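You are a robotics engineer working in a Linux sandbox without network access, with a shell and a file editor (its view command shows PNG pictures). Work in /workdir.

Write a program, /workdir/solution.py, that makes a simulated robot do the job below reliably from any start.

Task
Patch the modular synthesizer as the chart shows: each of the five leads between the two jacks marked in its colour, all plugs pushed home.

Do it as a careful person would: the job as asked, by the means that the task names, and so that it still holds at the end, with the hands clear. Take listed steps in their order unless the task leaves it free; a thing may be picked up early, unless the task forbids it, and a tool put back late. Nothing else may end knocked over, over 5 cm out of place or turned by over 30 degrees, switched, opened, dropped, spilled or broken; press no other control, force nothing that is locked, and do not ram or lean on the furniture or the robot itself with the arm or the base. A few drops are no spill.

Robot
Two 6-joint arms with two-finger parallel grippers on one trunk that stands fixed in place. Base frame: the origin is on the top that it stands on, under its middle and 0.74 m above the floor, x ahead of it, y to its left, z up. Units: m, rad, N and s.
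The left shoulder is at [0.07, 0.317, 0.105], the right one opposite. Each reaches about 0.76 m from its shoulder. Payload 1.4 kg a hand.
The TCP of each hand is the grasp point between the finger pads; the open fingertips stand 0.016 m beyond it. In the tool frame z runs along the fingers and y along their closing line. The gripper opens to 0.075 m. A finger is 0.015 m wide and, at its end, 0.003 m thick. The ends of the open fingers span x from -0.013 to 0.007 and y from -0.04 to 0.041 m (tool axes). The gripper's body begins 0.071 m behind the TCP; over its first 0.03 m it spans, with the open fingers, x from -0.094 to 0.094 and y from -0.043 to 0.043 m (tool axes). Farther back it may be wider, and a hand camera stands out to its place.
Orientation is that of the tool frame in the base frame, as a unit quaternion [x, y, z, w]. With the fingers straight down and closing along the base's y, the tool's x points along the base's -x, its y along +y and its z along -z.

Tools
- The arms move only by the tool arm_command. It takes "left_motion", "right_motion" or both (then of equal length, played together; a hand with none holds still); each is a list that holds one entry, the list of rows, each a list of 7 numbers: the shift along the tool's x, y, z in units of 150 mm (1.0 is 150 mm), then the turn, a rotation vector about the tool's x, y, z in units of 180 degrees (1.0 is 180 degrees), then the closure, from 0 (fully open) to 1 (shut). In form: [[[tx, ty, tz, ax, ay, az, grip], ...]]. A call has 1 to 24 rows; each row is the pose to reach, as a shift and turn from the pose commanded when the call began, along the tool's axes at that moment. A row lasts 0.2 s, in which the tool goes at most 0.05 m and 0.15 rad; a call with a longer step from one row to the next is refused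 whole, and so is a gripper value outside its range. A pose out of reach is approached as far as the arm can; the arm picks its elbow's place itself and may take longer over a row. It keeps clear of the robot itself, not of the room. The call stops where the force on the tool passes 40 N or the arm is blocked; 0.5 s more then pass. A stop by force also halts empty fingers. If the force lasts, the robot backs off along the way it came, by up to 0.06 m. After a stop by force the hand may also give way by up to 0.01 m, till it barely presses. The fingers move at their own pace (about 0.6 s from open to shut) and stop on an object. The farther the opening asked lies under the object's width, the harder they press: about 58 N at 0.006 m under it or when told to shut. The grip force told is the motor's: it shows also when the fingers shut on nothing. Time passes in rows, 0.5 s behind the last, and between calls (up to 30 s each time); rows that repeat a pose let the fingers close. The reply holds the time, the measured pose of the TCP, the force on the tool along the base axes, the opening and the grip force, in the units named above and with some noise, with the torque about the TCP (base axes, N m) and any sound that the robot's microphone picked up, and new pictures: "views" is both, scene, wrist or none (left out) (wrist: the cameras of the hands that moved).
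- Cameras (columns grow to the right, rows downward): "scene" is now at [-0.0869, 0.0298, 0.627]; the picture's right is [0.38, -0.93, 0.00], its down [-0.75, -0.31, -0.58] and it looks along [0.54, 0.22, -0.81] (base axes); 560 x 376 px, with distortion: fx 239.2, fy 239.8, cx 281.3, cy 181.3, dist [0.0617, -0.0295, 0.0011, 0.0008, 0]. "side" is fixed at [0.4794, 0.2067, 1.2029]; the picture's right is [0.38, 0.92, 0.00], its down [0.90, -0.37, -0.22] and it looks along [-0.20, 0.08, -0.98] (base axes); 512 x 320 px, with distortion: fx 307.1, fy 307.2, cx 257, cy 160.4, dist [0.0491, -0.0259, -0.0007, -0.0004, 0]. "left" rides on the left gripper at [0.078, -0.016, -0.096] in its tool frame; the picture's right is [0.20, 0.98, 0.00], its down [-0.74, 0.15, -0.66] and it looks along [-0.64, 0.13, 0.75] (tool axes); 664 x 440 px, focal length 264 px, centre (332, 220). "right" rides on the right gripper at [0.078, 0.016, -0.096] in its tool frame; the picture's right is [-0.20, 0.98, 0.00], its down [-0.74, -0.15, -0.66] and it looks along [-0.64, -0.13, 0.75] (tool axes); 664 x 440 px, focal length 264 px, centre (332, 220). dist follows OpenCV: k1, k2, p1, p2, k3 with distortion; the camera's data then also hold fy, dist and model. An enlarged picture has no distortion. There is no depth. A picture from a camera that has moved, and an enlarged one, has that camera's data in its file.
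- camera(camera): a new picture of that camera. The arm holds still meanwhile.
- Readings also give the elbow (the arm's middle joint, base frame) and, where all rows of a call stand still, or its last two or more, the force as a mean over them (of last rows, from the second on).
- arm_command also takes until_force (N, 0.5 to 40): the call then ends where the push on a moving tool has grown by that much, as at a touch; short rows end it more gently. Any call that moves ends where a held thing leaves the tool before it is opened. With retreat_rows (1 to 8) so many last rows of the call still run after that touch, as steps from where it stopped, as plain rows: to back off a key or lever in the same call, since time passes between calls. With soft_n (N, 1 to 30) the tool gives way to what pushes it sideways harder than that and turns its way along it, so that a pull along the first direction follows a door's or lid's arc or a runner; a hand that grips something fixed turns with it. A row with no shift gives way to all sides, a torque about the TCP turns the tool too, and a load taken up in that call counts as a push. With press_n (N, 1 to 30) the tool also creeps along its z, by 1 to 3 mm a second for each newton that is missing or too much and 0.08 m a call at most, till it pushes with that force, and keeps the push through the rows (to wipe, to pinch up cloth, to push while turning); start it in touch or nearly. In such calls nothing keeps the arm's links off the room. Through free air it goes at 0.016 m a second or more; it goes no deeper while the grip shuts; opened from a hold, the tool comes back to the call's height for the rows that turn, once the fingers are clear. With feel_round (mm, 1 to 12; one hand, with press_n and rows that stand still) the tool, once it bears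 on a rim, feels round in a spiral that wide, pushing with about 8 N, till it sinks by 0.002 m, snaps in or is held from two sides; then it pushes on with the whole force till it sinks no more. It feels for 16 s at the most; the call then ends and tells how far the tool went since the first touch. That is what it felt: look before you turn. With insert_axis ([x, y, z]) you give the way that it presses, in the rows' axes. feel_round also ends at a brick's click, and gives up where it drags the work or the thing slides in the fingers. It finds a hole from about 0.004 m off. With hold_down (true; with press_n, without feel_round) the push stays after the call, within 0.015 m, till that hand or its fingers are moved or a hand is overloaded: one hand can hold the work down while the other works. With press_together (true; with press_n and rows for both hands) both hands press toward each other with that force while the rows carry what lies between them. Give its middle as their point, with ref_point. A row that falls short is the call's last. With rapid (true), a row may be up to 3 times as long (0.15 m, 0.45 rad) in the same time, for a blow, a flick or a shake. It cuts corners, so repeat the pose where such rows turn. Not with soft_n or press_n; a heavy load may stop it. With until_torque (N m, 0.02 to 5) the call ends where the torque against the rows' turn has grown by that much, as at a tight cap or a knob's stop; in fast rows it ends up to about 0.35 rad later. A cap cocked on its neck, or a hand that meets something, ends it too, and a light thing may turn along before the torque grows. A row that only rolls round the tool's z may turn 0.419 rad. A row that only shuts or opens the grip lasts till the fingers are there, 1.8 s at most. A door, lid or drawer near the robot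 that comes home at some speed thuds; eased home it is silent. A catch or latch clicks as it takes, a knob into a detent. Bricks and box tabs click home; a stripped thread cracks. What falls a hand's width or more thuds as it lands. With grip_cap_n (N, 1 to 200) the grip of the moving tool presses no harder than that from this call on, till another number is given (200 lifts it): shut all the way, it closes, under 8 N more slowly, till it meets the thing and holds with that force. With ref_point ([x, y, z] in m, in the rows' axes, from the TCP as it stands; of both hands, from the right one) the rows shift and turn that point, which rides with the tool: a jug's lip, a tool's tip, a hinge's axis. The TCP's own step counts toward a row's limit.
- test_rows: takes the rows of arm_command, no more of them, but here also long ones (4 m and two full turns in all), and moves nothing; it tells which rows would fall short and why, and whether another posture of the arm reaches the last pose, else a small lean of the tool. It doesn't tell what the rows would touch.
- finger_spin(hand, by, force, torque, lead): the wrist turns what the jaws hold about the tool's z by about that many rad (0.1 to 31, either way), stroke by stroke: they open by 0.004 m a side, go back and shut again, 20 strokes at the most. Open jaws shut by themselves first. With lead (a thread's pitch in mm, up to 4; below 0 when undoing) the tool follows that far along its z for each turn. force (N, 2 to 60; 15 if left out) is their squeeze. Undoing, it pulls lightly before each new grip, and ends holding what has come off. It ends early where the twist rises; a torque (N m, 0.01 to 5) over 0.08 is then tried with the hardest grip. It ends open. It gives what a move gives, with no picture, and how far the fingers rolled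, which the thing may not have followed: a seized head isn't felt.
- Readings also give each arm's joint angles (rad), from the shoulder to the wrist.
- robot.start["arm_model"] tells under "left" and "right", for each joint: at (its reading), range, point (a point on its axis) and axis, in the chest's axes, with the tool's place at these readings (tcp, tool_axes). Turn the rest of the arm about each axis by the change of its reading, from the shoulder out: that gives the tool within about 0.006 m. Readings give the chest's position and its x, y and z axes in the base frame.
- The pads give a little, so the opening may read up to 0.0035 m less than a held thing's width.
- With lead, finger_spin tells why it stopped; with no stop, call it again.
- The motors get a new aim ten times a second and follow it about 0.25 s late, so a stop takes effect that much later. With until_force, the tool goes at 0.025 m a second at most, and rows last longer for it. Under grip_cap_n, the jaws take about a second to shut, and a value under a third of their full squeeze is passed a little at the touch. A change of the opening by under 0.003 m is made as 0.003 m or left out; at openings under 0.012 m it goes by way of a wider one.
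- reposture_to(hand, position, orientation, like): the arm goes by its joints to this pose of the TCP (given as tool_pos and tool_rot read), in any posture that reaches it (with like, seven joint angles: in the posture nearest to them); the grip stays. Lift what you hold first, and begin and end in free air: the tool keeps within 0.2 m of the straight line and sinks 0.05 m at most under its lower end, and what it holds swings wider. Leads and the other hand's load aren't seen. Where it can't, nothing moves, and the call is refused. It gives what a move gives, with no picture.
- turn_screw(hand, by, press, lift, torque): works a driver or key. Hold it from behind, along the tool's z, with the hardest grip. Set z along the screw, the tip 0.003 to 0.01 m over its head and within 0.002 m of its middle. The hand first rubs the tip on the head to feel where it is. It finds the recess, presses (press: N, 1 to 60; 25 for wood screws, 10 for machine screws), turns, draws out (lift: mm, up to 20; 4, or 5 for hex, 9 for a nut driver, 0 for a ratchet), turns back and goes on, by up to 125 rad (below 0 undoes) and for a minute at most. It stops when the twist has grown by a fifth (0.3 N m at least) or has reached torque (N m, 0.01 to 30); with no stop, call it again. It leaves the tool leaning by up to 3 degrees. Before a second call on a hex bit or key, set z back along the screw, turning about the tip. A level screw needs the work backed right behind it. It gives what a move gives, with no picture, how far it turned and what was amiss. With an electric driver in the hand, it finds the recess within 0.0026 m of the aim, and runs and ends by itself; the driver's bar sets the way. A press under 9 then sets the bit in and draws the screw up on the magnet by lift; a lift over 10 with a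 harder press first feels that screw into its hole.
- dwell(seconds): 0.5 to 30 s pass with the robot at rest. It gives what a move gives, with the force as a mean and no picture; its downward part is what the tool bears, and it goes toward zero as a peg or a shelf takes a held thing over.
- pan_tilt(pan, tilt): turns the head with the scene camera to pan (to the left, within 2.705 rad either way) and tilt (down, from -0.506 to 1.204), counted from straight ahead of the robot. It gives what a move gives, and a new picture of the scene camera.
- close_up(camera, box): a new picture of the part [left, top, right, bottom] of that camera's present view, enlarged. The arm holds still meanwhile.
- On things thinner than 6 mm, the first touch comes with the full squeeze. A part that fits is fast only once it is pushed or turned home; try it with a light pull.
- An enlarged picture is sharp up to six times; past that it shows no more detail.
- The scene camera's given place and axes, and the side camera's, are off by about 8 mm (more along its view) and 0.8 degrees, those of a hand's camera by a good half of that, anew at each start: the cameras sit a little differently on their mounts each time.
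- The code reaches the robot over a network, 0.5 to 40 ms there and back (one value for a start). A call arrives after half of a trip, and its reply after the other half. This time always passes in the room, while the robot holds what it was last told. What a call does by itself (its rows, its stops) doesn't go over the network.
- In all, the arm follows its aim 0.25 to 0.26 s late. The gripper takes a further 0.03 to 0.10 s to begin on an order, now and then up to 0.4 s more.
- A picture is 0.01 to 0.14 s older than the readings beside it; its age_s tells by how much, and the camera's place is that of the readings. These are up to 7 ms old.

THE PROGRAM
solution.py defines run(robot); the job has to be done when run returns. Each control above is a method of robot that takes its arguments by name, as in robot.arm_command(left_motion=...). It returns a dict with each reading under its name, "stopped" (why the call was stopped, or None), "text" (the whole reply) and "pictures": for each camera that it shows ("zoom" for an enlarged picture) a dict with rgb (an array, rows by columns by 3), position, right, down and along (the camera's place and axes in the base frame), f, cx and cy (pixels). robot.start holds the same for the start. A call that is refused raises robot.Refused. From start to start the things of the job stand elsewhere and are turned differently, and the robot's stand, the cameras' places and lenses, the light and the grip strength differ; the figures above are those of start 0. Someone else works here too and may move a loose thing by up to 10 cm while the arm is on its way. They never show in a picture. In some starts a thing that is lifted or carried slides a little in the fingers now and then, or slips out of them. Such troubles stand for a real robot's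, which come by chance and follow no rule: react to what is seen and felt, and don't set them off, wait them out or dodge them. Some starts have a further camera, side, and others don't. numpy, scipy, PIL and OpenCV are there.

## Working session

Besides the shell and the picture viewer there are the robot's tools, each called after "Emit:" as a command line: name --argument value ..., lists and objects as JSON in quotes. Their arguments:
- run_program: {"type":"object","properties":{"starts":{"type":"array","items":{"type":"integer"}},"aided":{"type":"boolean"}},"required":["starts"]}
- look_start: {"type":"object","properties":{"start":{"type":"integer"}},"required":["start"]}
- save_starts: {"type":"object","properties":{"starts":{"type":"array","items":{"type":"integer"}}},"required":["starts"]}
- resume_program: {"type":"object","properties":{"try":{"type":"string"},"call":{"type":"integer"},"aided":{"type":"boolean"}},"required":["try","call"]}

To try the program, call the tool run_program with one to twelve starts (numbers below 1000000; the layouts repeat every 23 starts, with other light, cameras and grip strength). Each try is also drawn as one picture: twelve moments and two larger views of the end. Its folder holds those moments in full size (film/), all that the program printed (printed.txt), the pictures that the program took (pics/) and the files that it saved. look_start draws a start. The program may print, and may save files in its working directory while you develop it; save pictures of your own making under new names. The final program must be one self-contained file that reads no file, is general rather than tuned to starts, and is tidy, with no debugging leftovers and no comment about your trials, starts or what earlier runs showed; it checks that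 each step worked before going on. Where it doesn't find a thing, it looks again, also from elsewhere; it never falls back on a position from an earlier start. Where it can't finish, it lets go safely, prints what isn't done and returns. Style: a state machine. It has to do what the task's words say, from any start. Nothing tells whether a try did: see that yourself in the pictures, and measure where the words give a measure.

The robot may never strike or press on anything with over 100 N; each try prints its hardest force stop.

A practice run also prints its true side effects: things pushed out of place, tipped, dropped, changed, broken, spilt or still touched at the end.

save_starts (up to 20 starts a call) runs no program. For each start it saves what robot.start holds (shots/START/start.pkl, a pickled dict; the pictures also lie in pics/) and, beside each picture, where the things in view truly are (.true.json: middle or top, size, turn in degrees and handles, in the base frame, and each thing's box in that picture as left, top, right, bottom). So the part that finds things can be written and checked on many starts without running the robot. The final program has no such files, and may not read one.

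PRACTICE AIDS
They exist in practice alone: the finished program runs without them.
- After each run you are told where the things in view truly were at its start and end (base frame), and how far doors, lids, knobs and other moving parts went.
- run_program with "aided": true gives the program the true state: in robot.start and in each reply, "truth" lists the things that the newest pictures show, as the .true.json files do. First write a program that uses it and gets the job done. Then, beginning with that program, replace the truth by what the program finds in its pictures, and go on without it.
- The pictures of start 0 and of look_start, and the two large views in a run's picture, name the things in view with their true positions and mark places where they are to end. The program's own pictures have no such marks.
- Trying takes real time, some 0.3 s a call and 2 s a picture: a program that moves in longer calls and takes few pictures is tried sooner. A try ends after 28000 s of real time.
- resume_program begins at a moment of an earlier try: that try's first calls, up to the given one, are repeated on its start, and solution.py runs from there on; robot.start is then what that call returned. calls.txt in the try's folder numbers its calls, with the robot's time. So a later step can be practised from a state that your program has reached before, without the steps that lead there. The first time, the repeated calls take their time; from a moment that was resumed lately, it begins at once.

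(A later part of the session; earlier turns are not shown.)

```bash
cd /workdir && cat src/a_geom.py src/b_panel.py src/d_chart.py src/cc_find.py
```

```text
from collections import Counter
from contextlib import suppress
from copy import copy
from functools import partial
from itertools import islice, product, takewhile

import cv2
import numpy as np
from scipy import ndimage
from scipy.optimize import least_squares, minimize
from scipy.spatial.transform import Rotation

UP = np.array([0.0, 0.0, 1.0])


# ------------------------------------------------------------------ geometry

def cheapest(options):
    return min(options, key=lambda option: option[0])


def unit(v):
    v = np.asarray(v, float)
    return v / np.maximum(np.linalg.norm(v, axis=-1, keepdims=True), 1e-12)


def exp_rot(v):
    return Rotation.from_rotvec(v).as_matrix()


def log_rot(R):
    return Rotation.from_matrix(R).as_rotvec()


def heading(angle):
    return np.array([np.cos(angle), np.sin(angle), 0.0])


def bearing(v):
    return float(np.arctan2(v[1], v[0]))


def wrap(angle):
    return (angle + np.pi) % (2 * np.pi) - np.pi


def hand_rot(facing, lean=0.0):
    """Tool pointing down, its camera side towards `facing`, the fingers leant that way by `lean`."""
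    h = heading(facing)
    z = h * np.sin(lean) - UP * np.cos(lean)
    x = h * np.cos(lean) + UP * np.sin(lean)
    return np.column_stack([x, np.cross(z, x), z])


def turn_between(a, b):
    return np.arccos(np.clip((np.sum(a * b, axis=(-2, -1)) - 1) / 2, -1, 1))


def least_rot(a, b):
    """The smallest rotation that takes the direction a to b."""
    return exp_rot(unit(np.cross(a, b)) * np.arccos(np.clip(a @ b, -1, 1)))


def box_distance(points, low, high):
    gap = np.maximum(low - points, points - high)
    return np.linalg.norm(np.maximum(gap, 0), axis=-1) + np.minimum(gap.max(axis=-1), 0)


def rod_distance(points, a, b):
    share = np.clip((points - a) @ (b - a) / max((b - a) @ (b - a), 1e-12), 0, 1)
    return np.linalg.norm(points - a - share[..., None] * (b - a), axis=-1)


class Pose:
    """A rigid frame: origin p and axes in the columns of R."""

    def __init__(self, p, R):
        self.p, self.R = np.array(p, float), np.array(R, float)

    def out(self, local):
        return np.asarray(local, float) @ self.R.T + self.p

    def into(self, points):
        return (np.asarray(points, float) - self.p) @ self.R

    def __mul__(self, other):
        return Pose(self.out(other.p), self.R @ other.R)

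    def inverse(self):
        return Pose(-self.p @ self.R, self.R.T)

    def shifted(self, delta):
        return Pose(self.p + delta, self.R)


class View:
    """An undistorted picture with its pinhole camera."""

    def __init__(self, picture):
        self.rgb = np.ascontiguousarray(picture["rgb"])
        axes = np.column_stack([picture["right"], picture["down"], picture["along"]])
        self.pose = Pose(picture["position"], Rotation.from_matrix(axes).as_matrix())
        self.f = float(picture["f"])
        self.c = np.array([picture["cx"], picture["cy"]], float) - 0.5
        self.size = np.array(self.rgb.shape[1::-1])

    def project(self, points):
        q = self.pose.into(points)
        return self.c + self.f * q[..., :2] / np.maximum(q[..., 2:], 1e-4)

    def rays(self, pixels):
        xy = (np.asarray(pixels, float) - self.c) / self.f
        return np.concatenate([xy, np.ones_like(xy[..., :1])], -1) @ self.pose.R.T

    def on_plane(self, pixels, frame, height=0.0):
        """Where the pixels' rays come to a height over the frame's xy plane, in that frame."""
        o, d = frame.into(self.pose.p), self.rays(pixels) @ frame.R
        return o + d * (height - o[2]) / d[..., 2:]

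    def inside(self, pixels, margin=0):
        return np.all((pixels >= margin) & (pixels <= self.size - 1 - margin), axis=-1)

    def sample(self, image, pixels):
        """The image's values at an array (rows, columns, 2) of pixels."""
        return cv2.remap(image, np.clip(pixels, -1e4, 1e4).astype(np.float32), None, cv2.INTER_LINEAR,
                         borderMode=cv2.BORDER_REPLICATE)


def grid(xs, ys):
    x, y = np.meshgrid(xs, ys, indexing="ij")
    return np.stack([x, y, np.zeros_like(x)], -1)


# ------------------------------------------------------------------ the synthesizer's panel

COLUMN_PITCH, ROW_PITCH = 0.062, 0.044
PANEL_Z, RING_RADIUS = 0.066, 0.008
CASE_X, CASE_Y = (-0.067, 0.123), 0.167
JACKS = [(column, row) for column in range(5) for row in range(3)]


def jack_place(jack):
    """A jack in the panel's frame: origin at the middle jack, x away from the robot, y to its left."""
    return np.array([(1 - jack[1]) * ROW_PITCH, (2 - jack[0]) * COLUMN_PITCH, 0.0])


JACK_PLACES = np.array([jack_place(jack) for jack in JACKS])


def whiteness(view):
    return np.log(view.rgb.min(axis=2).astype(np.float32) + 12.0)


def ring_response(view, white, frame, xs, ys, size=1.0):
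    """How much each place of the frame's plane looks like a light ring, of `size` jacks, on a dark ground."""
    step = (xs[1] - xs[0]) / size
    pixels = view.project(frame.out(grid(xs, ys)))
    flat = view.sample(white, pixels)
    n = int(0.0115 / step) + 1
    dx, dy = np.mgrid[-n:n + 1, -n:n + 1] * step
    radius, sector = np.hypot(dx, dy), np.floor(np.arctan2(dy, dx) / (np.pi / 4)) % 8
    contrasts = []
    for k in range(8):
        ring = (sector == k) & (radius > 0.0047) & (radius < 0.0074)
        ground = (sector == k) & (radius > 0.0087) & (radius < 0.0108)
        contrasts.append(cv2.filter2D(flat, -1, (ring / ring.sum() - ground / ground.sum()).astype(np.float32)))
    response = np.sort(contrasts, axis=0)[1:4].mean(axis=0)
    return np.clip(response, 0, 0.6) * view.inside(pixels, 2)


def ring_centre(view, white, frame, guess):
    """The middle of the ring near `guess` from its outer edge, and the share of the edge that was seen."""
    angles = np.linspace(0, 2 * np.pi, 48, endpoint=False)
    spokes = np.column_stack([np.cos(angles), np.sin(angles), 0 * angles])
    radii = np.arange(0.0052, 0.0109, 0.00015)
    centre, share = np.array(guess, float), 0.0
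    for _ in range(2):
        pixels = view.project(frame.out(centre + spokes[:, None] * radii[None, :, None]))
        profile = ndimage.gaussian_filter1d(np.exp(view.sample(white, pixels)), 2, axis=1)
        drop = -np.gradient(profile, axis=1)
        weight = np.maximum(drop - 0.6 * drop.max(axis=1, keepdims=True), 0) + 1e-9
        edge = (weight * radii).sum(axis=1) / weight.sum(axis=1)
        good = view.inside(pixels).all(axis=1) & (profile[:, 4] > 1.35 * profile[:, -5])
        basis = np.column_stack([spokes[:, :2], np.ones(len(angles))])
        fit = np.array([0.0, 0.0, RING_RADIUS])
        for band in (0.002, 0.001, 0.0006, 0.0004):
            used = good & (np.abs(edge - basis @ fit) < band)
            if used.sum() < 22:
                return centre, 0.0
            fit = np.linalg.lstsq(basis[used], edge[used], rcond=None)[0]
        if abs(fit[2] - RING_RADIUS) > 0.0012:
            return centre, 0.0
        centre, share = centre + [fit[0], fit[1], 0.0], used.mean()
    return centre, share


# ------------------------------------------------------------------ the chart

MARK_PLACES = JACK_PLACES * [0.049 / ROW_PITCH, 0.0745 / COLUMN_PITCH, 0]
CHART_LEAN = np.radians(20)


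def chart_frame(panel, ahead=0.0, left=0.0, up=0.0, turn=0.0):
    """A chart standing behind the synthesizer: origin at its middle mark, x up its face, y to the left."""
    R = exp_rot(UP * (bearing(panel.R[:, 0]) + turn)) @ exp_rot([0, CHART_LEAN - np.pi / 2, 0])
    return Pose(panel.out([0.186 + ahead, left, 0.068 + up]), R)


def read_chart(view, panel):
    """The chart's frame and, for each colour, the two jacks marked in it; None if that is not clear."""
    nominal, step = chart_frame(panel), 0.001
    xs, ys = np.arange(-0.12, 0.12, step), np.arange(-0.34, 0.34, step)
    light = np.log(view.rgb.max(axis=2).astype(np.float32) + 12.0)
    response = ring_response(view, light, nominal, xs, ys, size=1.2)
    wide = ndimage.gaussian_filter(ndimage.maximum_filter(response, 5), 1.5)

    def fit(x, image):
        spots = view.on_plane(view.project(chart_frame(panel, *x).out(MARK_PLACES)), nominal)
        return ndimage.map_coordinates(image, ((spots[:, :2] - [xs[0], ys[0]]) / step).T, order=1)

    smooth = ndimage.gaussian_filter(response, 1.0)
    guesses = [(ahead, left, 0.0, turn) for ahead in np.arange(-0.03, 0.05, 0.006)
               for left in np.arange(-0.12, 0.12, 0.004) for turn in np.arange(-0.15, 0.16, 0.05)]
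    x = max(guesses, key=lambda x: fit(x, wide).sum())
    for image in (wide, smooth):
        simplex = x + np.r_[np.zeros((1, 4)), np.diag([0.003, 0.003, 0.003, 0.03])]
        x = minimize(lambda x: -fit(x, image).sum(), x, method="Nelder-Mead", options={"initial_simplex": simplex}).x
    chart = chart_frame(panel, *x)
    patch = grid(*[np.linspace(-0.004, 0.004, 5)] * 2).reshape(-1, 3)
    pixels = view.project(chart.out(MARK_PLACES[:, None] + patch))
    marked = {colour: [jack for jack, share in zip(JACKS, view.sample(member, pixels).mean(axis=1)) if share > 0.5]
              for colour, member in colour_maps(view).items()}
    if np.sum(fit(x, smooth) > 0.15) < 14 or any(len(jacks) != 2 for jacks in marked.values()):
        return None
    return chart, marked


# ------------------------------------------------------------------ finding the panel

def plug_response(view, colour, frame, xs, ys):
    """How much each place of the frame's plane looks like the foot of a plug of this colour that is home."""
    places = grid(xs, ys)
    across = unit(np.cross(UP, places - frame.into(view.pose.p)))
    response = 0.0
    for height, (aside, weight) in product((0.003, 0.0175, 0.032), ((-0.011, -1), (-0.004, 1), (0, 1), (0.004, 1), (0.011, -1))):
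        pixels = view.project(frame.out(places + height * UP + aside * across))
        response += weight / 9 * view.sample(colour_maps(view)[colour], pixels) * view.inside(pixels)
    return 0.5 * np.maximum(response, 0)


def search_panel(view, guess, jacks, reach, turn, plugs=(), about=np.zeros(3)):
    """Slide the panel over the picture and turn it `about` a place of its own, till it suits these jacks' rings and the plugs.

    `plugs` are those that are home, as (jack, colour).
    """
    step, marks = 0.001, [(jack, None) for jack in jacks] + list(plugs)
    margin = reach + 0.01 + turn * (0.14 + np.linalg.norm(about))
    xs, ys = (np.arange(-half - margin, half + margin, step) for half in (ROW_PITCH, 2 * COLUMN_PITCH))
    responses = {colour: plug_response(view, colour, guess, xs, ys) for _, colour in plugs}
    responses[None] = ring_response(view, whiteness(view), guess, xs, ys)
    n = int(reach / step)
    spreads = {kind: np.pad(ndimage.gaussian_filter(ndimage.maximum_filter(response ** 2, 7), 2), n)
               for kind, response in responses.items()}
    best = (0.0, guess)
    for angle in np.linspace(-turn, turn, 2 * round(turn / 0.025) + 1):
        turned, votes = Pose(about - exp_rot(UP * angle) @ about, exp_rot(UP * angle)), 0.0
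        for jack, kind in marks:
            i, j = np.round((turned.out(jack_place(jack))[:2] - [xs[0], ys[0]]) / step).astype(int)
            votes += spreads[kind][i:i + 2 * n + 1, j:j + 2 * n + 1] * (1 - 0.25 * abs(angle) / turn)
        i, j = np.unravel_index(votes.argmax(), votes.shape)
        if votes[i, j] > best[0]:
            best = (votes[i, j], guess * turned.shifted([(i - n) * step, (j - n) * step, 0]))
    return best[1]


def ring_mark(view, white, panel, jack, window):
    """A jack's place, the pixel of its ring within `window` of there, and the share of the ring that is seen."""
    place, offsets = jack_place(jack), np.arange(-window - 0.012, window + 0.0121, 0.001)
    if view.inside(view.project(panel.out(place)), 4):
        response = ring_response(view, white, panel, place[0] + offsets, place[1] + offsets)[12:-12, 12:-12]
        i, j = np.unravel_index(response.argmax(), response.shape)
        if response[i, j] > 0.1:
            centre, share = ring_centre(view, white, panel, place + [offsets[12 + i], offsets[12 + j], 0])
            if share > 0.45:
                return place, view.project(panel.out(centre)), share
    return None


def plug_mark(view, panel, jack, colour, window):
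    """The place of the barrel's middle of a plug that is home, its pixel near there, and what that is worth beside a ring."""
    place = jack_place(jack) + UP * (BARREL_MIDDLE - SHAFT_LENGTH)
    guess = Plug(colour, panel.out(place), -panel.R[:, 2])

    def prior(plug):
        return np.r_[(plug.axis - guess.axis) / 0.03, (plug.middle - guess.middle) / 0.005]

    if view.inside(view.project(guess.middle), 20):
        plug = fit_plug(view, guess, prior, reaches=(min(window, 0.006), 0.002, 0.0015))
        if plug.score > 0.55:
            return place, view.project(plug.middle), 0.4 * plug.score
    return None


def fit_panel(view, guess, jacks, tilt_doubt, plugs=()):
    """The panel's pose from these jacks' rings and, where few are seen, the plugs; also the jacks that bear it out."""
    white, panel, seen = whiteness(view), guess, {}
    for window in (0.011, 0.005, 0.002):
        marks = {jack: ring_mark(view, white, panel, jack, window) for jack in jacks}
        if sum(map(bool, marks.values())) < 3:
            marks.update({jack: plug_mark(view, panel, jack, colour, window) for jack, colour in plugs})
        marks = {jack: mark for jack, mark in marks.items() if mark}
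        if not marks:
            return guess, {}
        places, pixels, weights = map(np.array, zip(*marks.values()))

        def moved(x):
            return guess * Pose(x[:3], exp_rot(x[3:]))

        def misses(x):
            return (view.on_plane(pixels, moved(x), places[:, 2:]) - places)[:, :2]

        def residuals(x):
            doubts = [0.02, 0.02, 0.01, tilt_doubt, tilt_doubt, 0.1]
            return np.r_[(misses(x) * weights[:, None]).ravel() / 0.0003, x / doubts]

        x = least_squares(residuals, np.zeros(6), loss="soft_l1", x_scale=0.01).x
        x = least_squares(residuals, x, loss="cauchy", f_scale=2.0, x_scale=0.01).x
        panel = moved(x)
        seen = {jack: weight for jack, weight, miss in zip(marks, weights, misses(x)) if np.linalg.norm(miss) < 0.001}
    return (panel, seen) if seen else (guess, {})


def panel_near(view, guess, place, jacks, plugs=(), tilt_doubt=0.1):
    """The panel in a hand's picture, and the jacks that bear it out; round a `place` it lies close to the guess.

    As all rows and columns look alike, the neighbouring ones are tried too, by the rings and plugs in view.
    """
    about, white, options = guess.into(place) * [1, 1, 0], whiteness(view), []
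    found = search_panel(view, guess, jacks, COLUMN_PITCH / 2, 0.15, plugs, about)
    panel, seen = fit_panel(view, found, jacks, tilt_doubt, plugs)
    rings = [jack for jack in product(range(-1, 6), range(-1, 4)) if seen and ring_mark(view, white, panel, jack, 0.002)]
    for columns, rows in product((-1, 0, 1), repeat=2):
        moved = panel.shifted(panel.R @ [-rows * ROW_PITCH, -columns * COLUMN_PITCH, 0])
        support = sum((column - columns, row - rows) in jacks for column, row in rings)
        support += sum(3 * plug_response(view, colour, moved, *jack_place(jack)[:2, None]).item() for jack, colour in plugs)
        options.append((np.sum((guess.into(moved.out(about)) - about)[:2] ** 2) / (ROW_PITCH / 2) ** 2 - support, moved))
    moved = cheapest(options)[1]
    return (panel, seen) if np.allclose(moved.p, panel.p) else fit_panel(view, moved, jacks, tilt_doubt, plugs)
```

```bash
cd /workdir && cat src/c_plug.py; ./build.sh; python3 - <<'E'
import ast,re,collections
s=open('solution.py').read(); t=ast.parse(s)
names=collections.Counter(re.findall(r'[A-Za-z_][A-Za-z_0-9]*',s))
defs=set()
for n in ast.walk(t):
    if isinstance(n,(ast.FunctionDef,ast.ClassDef)): defs.add(n.name)
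    if isinstance(n,ast.Name) and isinstance(n.ctx,ast.Store): defs.add(n.id)
    if isinstance(n,ast.Attribute) and isinstance(n.ctx,ast.Store): defs.add(n.attr)
    if isinstance(n,(ast.Import,ast.ImportFrom)):
        for a in n.names: defs.add(a.asname or a.name)
print([d for d in defs if names[d]<2])
print(max(len(l) for l in s.split('\n')), sum(len(l)>130 for l in s.split('\n')))
E
```

```text
# ------------------------------------------------------------------ colours and plugs

# Log ratios red/green and blue/green.
CHROMA = {"red": [(1.35, -0.25), (0.85, -0.10)], "yellow": [(0.18, -1.0)], "green": [(-0.72, -0.85)],
          "blue": [(-0.52, 0.60)], "purple": [(0.68, 0.74)], "ground": [(0.23, -0.42), (0.04, -0.08), (0.58, -0.50)]}

# Outlines as (distance behind the tip, radius).
SHAFT = [(0.0, 0.0017), (0.0025, 0.0032), (0.030, 0.0032)]
BARREL = [(0.030, 0.006), (0.031, 0.007), (0.062, 0.007), (0.065, 0.0052)]
BOOT = [(0.065, 0.0042), (0.075, 0.0028)]
SHAFT_LENGTH, BARREL_MIDDLE, BARREL_RADIUS, PLUG_LENGTH = 0.030, 0.0475, 0.007, 0.075


def chroma(view):
    log = np.log(cv2.GaussianBlur(view.rgb.astype(np.float32), (0, 0), 0.7) + 7.0)
    return log[..., 0] - log[..., 1], log[..., 2] - log[..., 1]


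def colour_maps(view):
    """For each lead colour, how surely each pixel has it (0 to 1)."""
    if not hasattr(view, "maps"):
        a, b = chroma(view)
        weights = {name: sum(np.exp(-np.hypot(a - p, b - q) / 0.09) for p, q in shades) for name, shades in CHROMA.items()}
        total = sum(weights.values()) + 1e-30
        view.maps = {name: (weight / total).astype(np.float32) for name, weight in weights.items() if name != "ground"}
    return view.maps


class Plug:
    """A plug by the middle of its barrel and the direction in which its tip points."""

    def __init__(self, colour, middle, axis, score=0.0):
        self.colour, self.middle, self.axis, self.score = colour, np.array(middle, float), unit(axis), score

    def point(self, behind_tip):
        return self.middle + (BARREL_MIDDLE - behind_tip) * self.axis

    @property
    def tip(self):
        return self.point(0.0)

    def moved(self, pose):
        return Plug(self.colour, pose.out(self.middle), pose.R @ self.axis, self.score)

    def shifted(self, delta):
        return Plug(self.colour, self.middle + delta, self.axis, self.score)

    def frame(self, eye):
        side = unit(np.cross(self.axis, eye - self.middle))
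        return Pose(self.middle, np.column_stack([self.axis, side, np.cross(self.axis, side)]))


def silhouette(view, frame, outline, count):
    """Evenly spread points (in the plug's frame), pixels and outward normals of a turned part's silhouette."""
    angles = np.linspace(0, 2 * np.pi, 48, endpoint=False)
    points = np.concatenate([np.column_stack([0 * angles + BARREL_MIDDLE - s, r * np.cos(angles), r * np.sin(angles)])
                             for s, r in outline])
    pixels = view.project(frame.out(points))
    order = cv2.convexHull(pixels.astype(np.float32), returnPoints=False).ravel()
    order = np.r_[order, order[0]]
    along = np.r_[0, np.cumsum(np.linalg.norm(np.diff(pixels[order], axis=0), axis=1))]
    at = (np.arange(count) + 0.5) / count * along[-1]
    local = np.column_stack([np.interp(at, along, points[order, k]) for k in range(3)])
    edge = np.diff(pixels[order], axis=0)[np.clip(np.searchsorted(along, at) - 1, 0, len(order) - 2)]
    normals = unit(np.column_stack([edge[:, 1], -edge[:, 0]]))
    spots = view.project(frame.out(local))
    normals *= np.sign(np.sum(normals * (spots - spots.mean(axis=0)), axis=1))[:, None]
    return local, spots, normals, pixels[order[:-1]].astype(np.float32)


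def barrel_outline(view, frame):
    """The border of the coloured patch that the barrel makes in the picture."""
    local, spots, normals, hull = silhouette(view, frame, BARREL, 100)
    nearer = BOOT if frame.into(view.pose.p)[0] < 0 else SHAFT
    local2, spots2, normals2, hull2 = silhouette(view, frame, nearer, 40)

    def depth(polygon, pixels):
        return np.array([cv2.pointPolygonTest(polygon, (float(u), float(v)), True) for u, v in pixels])

    pixel = view.f * 0.001 / frame_depth(view, frame)
    free, cut = depth(hull2, spots) < -0.3 * pixel, depth(hull, spots2) > 0.8 * pixel
    return np.r_[local[free], local2[cut]], np.r_[spots[free], spots2[cut]], np.r_[normals[free], -normals2[cut]]


def frame_depth(view, frame):
    return max(view.pose.into(frame.p)[2], 0.02)


def colour_edges(view, colour, spots, normals, reach, width):
    """Along each normal, the offset at which the colour ends, and how clearly."""
    step = max(width / 6, 0.25)
    n, k = int(reach / step) + 1, max(int(round(width / step)), 2)
    offsets = np.arange(-n - 2 * k, n + 2 * k + 1) * step
    pixels = spots[:, None] + offsets[None, :, None] * normals[:, None]
    member = view.sample(colour_maps(view)[colour], pixels)
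    sums = np.cumsum(member, axis=1)
    at = np.arange(2 * k, 2 * k + 2 * n + 1)
    drop = ((sums[:, at - 1] - sums[:, at - 1 - k]) - (sums[:, at + k] - sums[:, at])) / k
    best = at[np.argmax(drop - 0.15 * np.abs(offsets[at]) / reach, axis=1)]
    clarity = np.clip(drop.max(axis=1), 0, 1) * view.inside(pixels[:, [0, -1]]).all(axis=1)
    rgb = view.sample(view.rgb, pixels).astype(float)
    window = np.take_along_axis(rgb, (best[:, None] + np.arange(-k, k + 1))[..., None], axis=1)
    inner, outer = window[:, :k // 2 + 1].mean(axis=1), window[:, -(k // 2 + 1):].mean(axis=1)
    contrast = inner - outer
    share = np.sum((window - outer[:, None]) * contrast[:, None], axis=2) / (np.sum(contrast ** 2, axis=1) + 1)[:, None]
    return offsets[best] + (np.clip(share, 0, 1).sum(axis=1) - k - 0.5) * step, clarity


def fit_plug(view, plug, prior, hidden=None, reaches=(0.007, 0.004, 0.002, 0.001, 0.001)):
    """Fit the barrel's outline to the picture.

    `prior` gives a plug's deviations from what is known, in standard deviations, and `hidden` tells which
    points of the outline may be covered. The result's score is the share of the outline that fits.
    """
    for reach in reaches:
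        frame = plug.frame(view.pose.p)
        scale = view.f / frame_depth(view, frame)
        local, spots, normals = barrel_outline(view, frame)
        if hidden is not None:
            free = ~hidden(frame.out(local))
            local, spots, normals = local[free], spots[free], normals[free]
        if len(local) < 12:
            return Plug(plug.colour, plug.middle, plug.axis)
        offset, clarity = colour_edges(view, plug.colour, spots, normals, reach * scale, max(0.0008 * scale, 2.0))
        edges, weight = spots + offset[:, None] * normals, np.clip((clarity - 0.25) / 0.35, 0, 1)
        doubt = max(0.15 * reach * scale, 0.5)

        def moved(x):
            return frame * Pose(x[:3], exp_rot([0.0, x[3], x[4]]))

        def misses(x):
            return np.sum((view.project(moved(x).out(local)) - edges) * normals, axis=1)

        def residuals(x):
            miss, pose = misses(x) / doubt, moved(x)
            robust = np.sign(miss) * np.sqrt(np.log1p(miss ** 2))
            return np.r_[0.5 * weight * robust, prior(Plug(plug.colour, pose.p, pose.R[:, 0]))]

        x = least_squares(residuals, np.zeros(5), x_scale=[0.001] * 3 + [0.03] * 2, max_nfev=25).x
        score = np.mean((weight > 0.3) & (np.abs(misses(x)) < max(0.0005 * scale, 1.0)))
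        plug = Plug(plug.colour, moved(x).p, moved(x).R[:, 0], score)
    return plug


def bar_kernel(angle, step, along, across):
    """An averaging kernel over a bar that spans `along` in the direction `angle`, and `across` on both sides."""
    n = int(np.hypot(max(np.abs(along)), across[1]) / step) + 1
    dx, dy = np.mgrid[-n:n + 1, -n:n + 1] * step
    u, v = dx * np.cos(angle) + dy * np.sin(angle), np.abs(dy * np.cos(angle) - dx * np.sin(angle))
    bar = (u >= along[0]) & (u <= along[1]) & (v >= across[0]) & (v <= across[1])
    return (bar / bar.sum()).astype(np.float32)


def tip_evidence(view, plug):
    """Positive if the dark boot and the cord lie at the plug's tail and the bare shaft at its tip."""
    side = unit(np.cross(plug.axis, view.pose.p - plug.middle))

    def strip(image, distances, width):
        points = plug.middle + np.multiply.outer(distances, plug.axis)[:, None] \
            + np.multiply.outer(np.linspace(-width, width, 9), side)
        return view.sample(image, view.project(points)).astype(float)

    def tailness(sign):
        light = strip(view.rgb, sign * np.linspace(0.021, 0.026, 6), 0.002).max(axis=2)
        cord = strip(colour_maps(view)[plug.colour], sign * np.linspace(0.030, 0.042, 7), 0.004).max(axis=1)
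        return cord.mean() - 0.7 * np.log(np.percentile(light, 70) + 15)

    return tailness(-1) - tailness(1)


def colour_beyond(view, plug):
    """How much the colour goes on past the barrel's two ends (0 to 2), as it does along a cord near the camera."""
    frame = plug.frame(view.pose.p)
    _, spots, normals, _ = silhouette(view, frame, BARREL, 100)
    outside = view.sample(colour_maps(view)[plug.colour],
                          (spots + normals * 0.003 * view.f / frame_depth(view, frame))[None])[0]
    forwards = normals @ unit(view.project(plug.tip) - view.project(plug.middle))
    return outside[forwards > 0.7].mean() + outside[forwards < -0.7].mean()


def resting_height(axis):
    """How high the middle of a plug is over what it rests on."""
    return max(-BARREL_MIDDLE * axis[2] + 0.001, BARREL_RADIUS * np.hypot(*axis[:2]) + 0.015 * abs(axis[2]))


def off_surface(plug, height):
    """By how many standard deviations a plug fails to rest on a level surface; it may hang by its cord."""
    gap = (plug.middle[2] - resting_height(plug.axis) - height) / 0.003
    return 1.5 * np.sqrt(np.log1p(gap ** 2)) if gap > 0 else gap


def tracked_plug(view, known, height):
    """The plug that lies or hangs about as it did when it was seen from elsewhere."""
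    def prior(plug):
        return [off_surface(plug, height), *(plug.axis - known.axis) / 0.1, *(plug.middle - known.middle) / 0.015]

    shifts = [0 * UP] + [0.011 * heading(angle) for angle in np.radians(np.arange(0, 360, 60))]
    guesses = [fit_plug(view, known.shifted(shift), prior, reaches=(0.006, 0.003)) for shift in shifts]
    plug = fit_plug(view, max(guesses, key=lambda guess: guess.score), prior, reaches=(0.002, 0.001))
    plug.score -= 0.25 * colour_beyond(view, plug)
    return plug


def resting_plug(view, colour, place, along, height):
    """The plug, lying or propped on its tip, that best explains a bar seen at `place` on a level surface."""
    def prior(plug):
        return [off_surface(plug, height), plug.axis[2] / 0.3]

    def merit(plug):
        return plug.score + 0.2 * np.clip(tip_evidence(view, plug), -1, 0.7) - 0.1 * abs(plug.axis[2])

    sight = unit(place - view.pose.p)
    across = unit(sight - sight @ along * along)
    guesses = []
    for share in np.sin(np.radians([0, 22, 45, 70])) / -across[2]:
        for sign in (1, -1) if share < 1 else ():
            axis = share * across + sign * np.sqrt(1 - share ** 2) * along
            middle = place + sight * (height + resting_height(axis) - place[2]) / sight[2]
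            guesses.append(fit_plug(view, Plug(colour, middle, axis), prior, reaches=(0.005, 0.0025)))
    return max((fit_plug(view, plug, prior, reaches=(0.002, 0.001)) for plug in sorted(guesses, key=merit)[-3:]), key=merit)


def lying_plugs(view, colour, centre, half, height, in_sight):
    """The plugs of a colour on a level surface, within `half` of `centre`, at places that `in_sight` allows."""
    step = 0.001
    xs, ys = (np.arange(c - half, c + half, step) for c in centre[:2])
    places = grid(xs, ys) + UP * (height + BARREL_RADIUS)
    pixels = view.project(places)
    member = view.sample(colour_maps(view)[colour], pixels) * (view.inside(pixels) & in_sight(places))
    solid = member
    for operation, size in ((cv2.MORPH_CLOSE, 3), (cv2.MORPH_OPEN, 9)):
        solid = cv2.morphologyEx(solid, operation, cv2.getStructuringElement(cv2.MORPH_ELLIPSE, (size, size)))
    if solid.max() < 0.5:
        return []
    angles = np.radians(np.arange(0, 180, 10))
    match = np.array([cv2.filter2D(0.5 * (member + solid), -1, bar_kernel(a, step, (-0.018, 0.018), (0, 0.0062)))
                      - 0.7 * cv2.filter2D(solid, -1, bar_kernel(a, step, (-0.018, 0.018), (0.012, 0.016)))
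                      for a in angles])
    best, plugs = match.max(axis=0), []
    for _ in range(4):
        i, j = np.unravel_index(best.argmax(), best.shape)
        if best[i, j] < 0.4:
            break
        along, offset = heading(angles[match[:, i, j].argmax()]), places - places[i, j]
        bar = (np.abs(offset @ along) < 0.034) & (np.abs(offset @ np.cross(UP, along)) < 0.012)
        best[bar] = 0
        weight = solid[bar] * (solid[bar] > 0.4) + 1e-9
        plugs.append(resting_plug(view, colour, weight @ places[bar] / weight.sum(), along, height))
        plugs[-1].score -= 0.25 * colour_beyond(view, plugs[-1])
    return plugs


def litter_round(view, plug, colours):
    """Places round a plug, at its height, where the picture shows other parts of leads of these colours."""
    places = plug.middle + grid(*[np.arange(-0.07, 0.07, 0.002)] * 2).reshape(-1, 3)
    pixels, scale = view.project(places), view.f / view.pose.into(plug.middle)[2]
    own = np.any([rod_distance(pixels, *view.project([plug.point(a), plug.point(b)])) < radius * scale
                  for a, b, radius in ((0.0, 0.102, 0.005), (0.034, 0.062, 0.0095))], axis=0)
    member = view.sample(sum(colour_maps(view)[colour] for colour in colours), pixels[None])[0]
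    return places[(member > 0.6) & view.inside(pixels) & ~own]


def standing_plug(view, colour, panel, jack):
    """The plug that stands in a jack; its `rise` tells by how much it is short of home."""
    def prior(plug):
        return np.r_[(panel.into(plug.middle) - jack_place(jack))[:2] / 0.0003, (plug.axis @ panel.R)[:2] / 0.02]

    middles = [panel.out(jack_place(jack) + UP * (BARREL_MIDDLE - depth)) for depth in (SHAFT_LENGTH, 0.021, 0.012)]
    plug = max((fit_plug(view, Plug(colour, middle, -panel.R[:, 2]), prior, reaches=(0.004, 0.002, 0.0015))
                for middle in middles), key=lambda fit: fit.score)
    plug.rise = panel.into(plug.middle)[2] - BARREL_MIDDLE + SHAFT_LENGTH
    return plug


def caught_cords(view, panel, jack):
    """Cords that run out from under a standing plug's barrel, the clearest first.

    Each is given by its place a little way out, its direction, and the side on which it passes the shaft (panel's frame).
    """
    foot, eye, runs = jack_place(jack), panel.into(view.pose.p), []
    for angle, turn, slope in product(np.radians(np.arange(0, 360, 10)), np.radians([-120, -90, -65, 65, 90, 120]), (0, 0.25, 0.5)):
        runs.append((foot + 0.0055 * heading(angle) + 0.002 * UP, unit(heading(angle + turn) + slope * UP), heading(angle)))
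    starts, ways, sides = np.transpose(runs, (1, 0, 2))
    points = starts[:, None] + np.linspace(0.003, 0.024, 15)[:, None] * ways[:, None]
    flank = 0.0042 * unit(np.cross(ways[:, None], eye - points))
    spot, top = view.project(panel.out([foot + 0.002 * UP, foot + 0.036 * UP]))
    pixels = [view.project(panel.out(points + k * flank)) for k in (0, -1, 1)]
    seen = rod_distance(pixels[0], spot, top) > 0.0085 * view.f / np.linalg.norm(eye - foot)
    scores = np.max([np.sum(seen * (view.sample(member, pixels[0]) - 0.7 * view.sample(member, pixels[1])
                                    - 0.7 * view.sample(member, pixels[2])), axis=1)
                     for member in colour_maps(view).values()], axis=0) / np.maximum(seen.sum(axis=1), 9)
    cords = []
    for k in np.argsort(-scores):
        if scores[k] > 0.5 and all(ways[k] @ way < 0.5 for _, way, _ in cords):
            cords.append((starts[k] + 0.023 * ways[k], ways[k], sides[k]))
    return cords


# Where the pads hold a plug, in the tool frame, and how far behind its tip: by the barrel, the cord or the shaft.
PINCH, FINGERTIP = np.array([-0.002, 0.0, 0.011]), 0.016
PINCH_AT, CORD_AT, SHAFT_AT = 0.051, 0.088, 0.016
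RADIUS_AT = {PINCH_AT: BARREL_RADIUS, CORD_AT: 0.0022, SHAFT_AT: 0.0032}
# The outline of a finger's end as its hand's camera sees it, from the pad round to the back (x, y beyond the pad, z).
FINGER_END = np.array([(-0.012, 0.0001, 0.0075), (-0.005, 0.0001, 0.0155), (0.0062, 0.0001, 0.0155),
                       (0.0065, 0.0025, 0.0155), (0.007, 0.0052, 0.0)])


def fingers_offset(view, opening):
    """How far off their place the open fingers' ends are seen, in a view given in the tool frame; None if they are not seen."""
    millimetre = 0.001 * view.f / view.pose.into(PINCH)[2]
    light = np.log(cv2.GaussianBlur(view.rgb.astype(np.float32).mean(axis=2), (0, 0), 0.4 * millimetre) + 25)
    slopes = np.dstack(np.gradient(light)[::-1]) * millimetre
    shifts = millimetre * grid(*[np.arange(-12, 12, 0.15)] * 2).reshape(-1, 3)[:, :2]
    ends, rays = [], []
    for side in (-1, 1):
        corners = (FINGER_END + [0, opening / 2, 0]) * [1, side, 1]
        pixels = view.project(corners)
        spots = np.linspace(pixels[:-1], pixels[1:], 13)[1::2].reshape(-1, 2)
        normals = np.tile(side * unit(np.diff(pixels, axis=0)) @ [[0, -1], [1, 0]], (6, 1))
        slope = view.sample(slopes, shifts[:, None] + spots)
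        match = np.mean(np.sum(slope * normals, axis=2) / (np.linalg.norm(slope, axis=2) + 0.15), axis=1)
        if match.max() < 0.58:
            return None
        ends.append(corners[2])
        rays.append(view.rays(pixels[2] + shifts[match.argmax()]))
    lengths, miss = np.linalg.lstsq(np.c_[-rays[0], rays[1]], ends[1] - ends[0], rcond=None)[:2]
    offset = view.pose.p + (lengths @ rays - ends[0] - ends[1]) / 2
    return offset if np.sqrt(miss.sum()) < 0.0015 and np.linalg.norm(offset) < 0.025 else None


def pitch_in_hand(held):
    """The angle from the fingers' direction to a held plug's, counted towards the camera's side."""
    return float(np.arctan2(held.axis[0], held.axis[2]))


def pinch_on(held):
    """The point of a held plug's axis that lies between the pads."""
    return held.middle + (PINCH - held.middle) @ held.axis * held.axis


def plug_in_hand(colour, pitch, pinch=PINCH, behind_tip=PINCH_AT):
    axis = np.array([np.sin(pitch), 0, np.cos(pitch)])
    return Plug(colour, pinch + (behind_tip - BARREL_MIDDLE) * axis, axis)


def shaft_end(view, plug):
    """The pixel of the plug's tip, by the outline of the shaft's end near where it is expected; None if it is not seen."""
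    _, spots, normals, _ = silhouette(view, plug.frame(view.pose.p), SHAFT[:2] + [(0.010, SHAFT[1][1])], 60)
    tip, millimetre = view.project(plug.tip), 0.001 * view.f / view.pose.into(plug.tip)[2]
    ahead = unit(tip - view.project(plug.middle))
    light = np.log(cv2.GaussianBlur(view.rgb.astype(np.float32).mean(axis=2), (0, 0), 0.2 * millimetre) + 10)
    slopes = np.dstack(np.gradient(light)[::-1]) * millimetre
    steps = grid(np.arange(-12, 13, 0.2), np.arange(-1, 1.1, 0.2)).reshape(-1, 3)[:, :2]
    shifts = millimetre * steps @ [ahead, [-ahead[1], ahead[0]]]

    def edge(part, beyond=0.0):
        slope = view.sample(slopes, shifts[:, None] + spots[part] + beyond * millimetre * ahead)
        return np.mean((np.sum(slope * normals[part], axis=2) ** 2 / (np.sum(slope ** 2, axis=2) + 0.0005)) ** 3, axis=1)

    cap, sides = normals @ ahead > 0.3, np.abs(normals @ ahead) < 0.15
    match = 0.6 * edge(cap) + 0.4 * edge(sides) - 0.3 * edge(sides, 7.0) - 0.015 * np.abs(steps[:, 0] - 1)
    return tip + shifts[match.argmax()] if match.max() > 0.55 else None


def held_plug(view, expected):
    """The plug between the fingers, from a hand camera's view whose pose is given in the tool frame."""
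    maps = colour_maps(view)
    member, foreign = maps[expected.colour], cv2.dilate(sum(maps.values()) - maps[expected.colour], np.ones((15, 15)))

    def hidden(points):
        eye = view.pose.p
        at_fingertips = points[:, 0] + np.maximum(points[:, 2] - FINGERTIP, 0) * (eye[0] - points[:, 0]) / (points[:, 2] - eye[2])
        return ((points[:, 1] - points[:, 1].mean()) * np.sign(eye[1]) > 0.0042) & (at_fingertips < 0.011) \
            | (view.sample(foreign, view.project(points)[None])[0] > 0.9)

    def prior(plug):
        miss = np.cross(plug.middle - PINCH, plug.axis)[1]
        return [plug.middle[1] / 0.002, plug.axis[1] / 0.025, miss / 0.005, (plug.middle - PINCH) @ plug.axis / 0.015]

    def unmoved(plug):
        return np.r_[plug.middle - expected.middle, plug.tip - expected.tip] / 0.0001

    def merit(plug):
        swing = abs(wrap(pitch_in_hand(plug) - pitch_in_hand(expected)))
        return plug.score - 0.1 * swing - expected.score * min(0.6 * swing + 30 * np.linalg.norm(plug.tip - expected.tip), 0.15)

    along, across = np.mgrid[-0.027:0.0271:0.003, -0.0105:0.0106:0.007]
    sign, guesses = np.where((np.abs(along) < 0.017) & (np.abs(across) < 0.007), 1.0, -0.7), []
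    for pitch in pitch_in_hand(expected) + np.radians(np.arange(-108, 109, 6)):
        for behind_tip in np.arange(0.033, 0.0651, 0.004):
            plug = plug_in_hand(expected.colour, pitch, pinch_on(expected), behind_tip)
            points = plug.frame(view.pose.p).out(np.stack([along, across, 0 * along], -1))
            guesses.append((np.sum(view.sample(member, view.project(points)) * sign), pitch, plug))
    guesses.sort(key=lambda guess: -guess[0])
    other = next(guess for guess in guesses if abs(guess[1] - guesses[0][1]) > 0.35)
    fits = [fit_plug(view, plug, prior, hidden) for plug in (guesses[0][2], other[2], expected)]
    best = max(*fits, *(fit_plug(view, expected, known, hidden, (0.0015, 0.001)) for known in (prior, unmoved)), key=merit)
    if best.score < 0.7:
        nearby = [plug_in_hand(expected.colour, pitch_in_hand(expected) + change, PINCH + [x, 0, z], BARREL_MIDDLE)
                  for change, x, z in product((-0.4, 0, 0.4), (-0.008, 0, 0.008), (-0.008, 0, 0.008))]
        fits = sorted((fit_plug(view, plug, prior, hidden, (0.005, 0.003)) for plug in nearby), key=merit)
        best = max(best, *(fit_plug(view, plug, prior, hidden, (0.002, 0.001, 0.001)) for plug in fits[-4:]), key=merit)
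    for change, slide in product((-0.13, 0.13), (-0.004, 0.004)):
        if best.score < 0.85:
            axis = exp_rot([0, change, 0]) @ best.axis
            best = max(best, fit_plug(view, Plug(best.colour, best.middle + slide * axis, axis), prior, hidden), key=merit)
    end = shaft_end(view, best) if abs(pitch_in_hand(best)) < 0.5 else None
    if end is None:
        return best
    lead = 0.0011 * np.cross([0, 1, 0], unit(best.tip - view.pose.p))  # the barrel's outline puts the tip that far short
    whole = fit_plug(view, best, lambda plug: np.r_[prior(plug), view.project(plug.tip + lead) - end], hidden,
                     (0.004, 0.002, 0.001, 0.001))
    return whole.shifted(lead) if whole.score > 0.6 * best.score else best
['__mul__']
140 13
```

```bash
cd /workdir && grep -n '.\{131,\}' src/*.py
```

```text
src/c_plug.py:283:    for angle, turn, slope in product(np.radians(np.arange(0, 360, 10)), np.radians([-120, -90, -65, 65, 90, 120]), (0, 0.25, 0.5)):
src/ff_cord.py:10:SHUT_FINGERS = [(x, side * y, z) for x, y, z in ((0.0, 0.01, 0.016), (0.012, 0.04, -0.07), (-0.03, 0.045, -0.09)) for side in (-1, 1)]
src/ff_cord.py:27:        cv2.fillConvexPoly(self.bare, cv2.convexHull(view.project((view.pose * arm.mount.inverse()).out(SHUT_FINGERS)).astype(np.int32)), 0)
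src/g_plan.py:49:        sunk = max(room.level_at(self.point), self.point[2] - 0.011) - places[:, 2] - (rots[:, 2] @ np.transpose(corners)).min(axis=1)
src/g_plan.py:72:        return 1.5 * np.any((up > 0) & (x < 0.013) & (x > -0.014 - 0.7 * up) & (aside > -0.005) & (aside < 0.006 + 0.4 * up), axis=1)
src/g_plan.py:303:    faces = [([x, side * (CASE_Y + 0.003)], [0, -side], 2 * abs(x - 0.04)) for side in (-1, 1) for x in np.arange(-0.04, 0.11, 0.02)]
src/g_plan.py:306:    for (place, inwards, cost), skew, lean in product(faces, np.radians(np.arange(-36, 37, 9)), np.radians(np.arange(-30, 21, 10))):
src/g_plan.py:312:                + 2 * np.linalg.norm(start.p - arm.pose.p) + 25 * trailing.strain(held) + 0.15 * max(abs(trailing.winding) - np.pi, 0)
src/h_job.py:178:        way = arm.kin.sweep([arm.aim, pivot.pose(0.4, -0.025), pivot.pose(0.4, -0.1)]) if room.overhang(arm, pivot.pose(1)) else []
src/h_job.py:179:        way = list(takewhile(lambda pose: room.clearance(arm, pose, 0.014) > 0 and self.cord.moved(pose).strain(self.held) < 0.005, way))
src/h_job.py:234:        return room.as_seen(panel) if len(seen) > 3 and np.linalg.norm(panel.into(place) - room.panel.into(place)) < 0.028 else room
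src/h_job.py:293:            pose = arm.kin.eased(Pose(arm.kin.base + reach * heading(towards) + 0.25 * UP, hand_rot(towards + side * 1.3 - 0.19)), 0.06)
src/h_job.py:297:                panel, seen = panel_near(view, room.panel, room.panel.out([0, 0.06 * side, 0]), room.free_jacks(), self.home_plugs())
```

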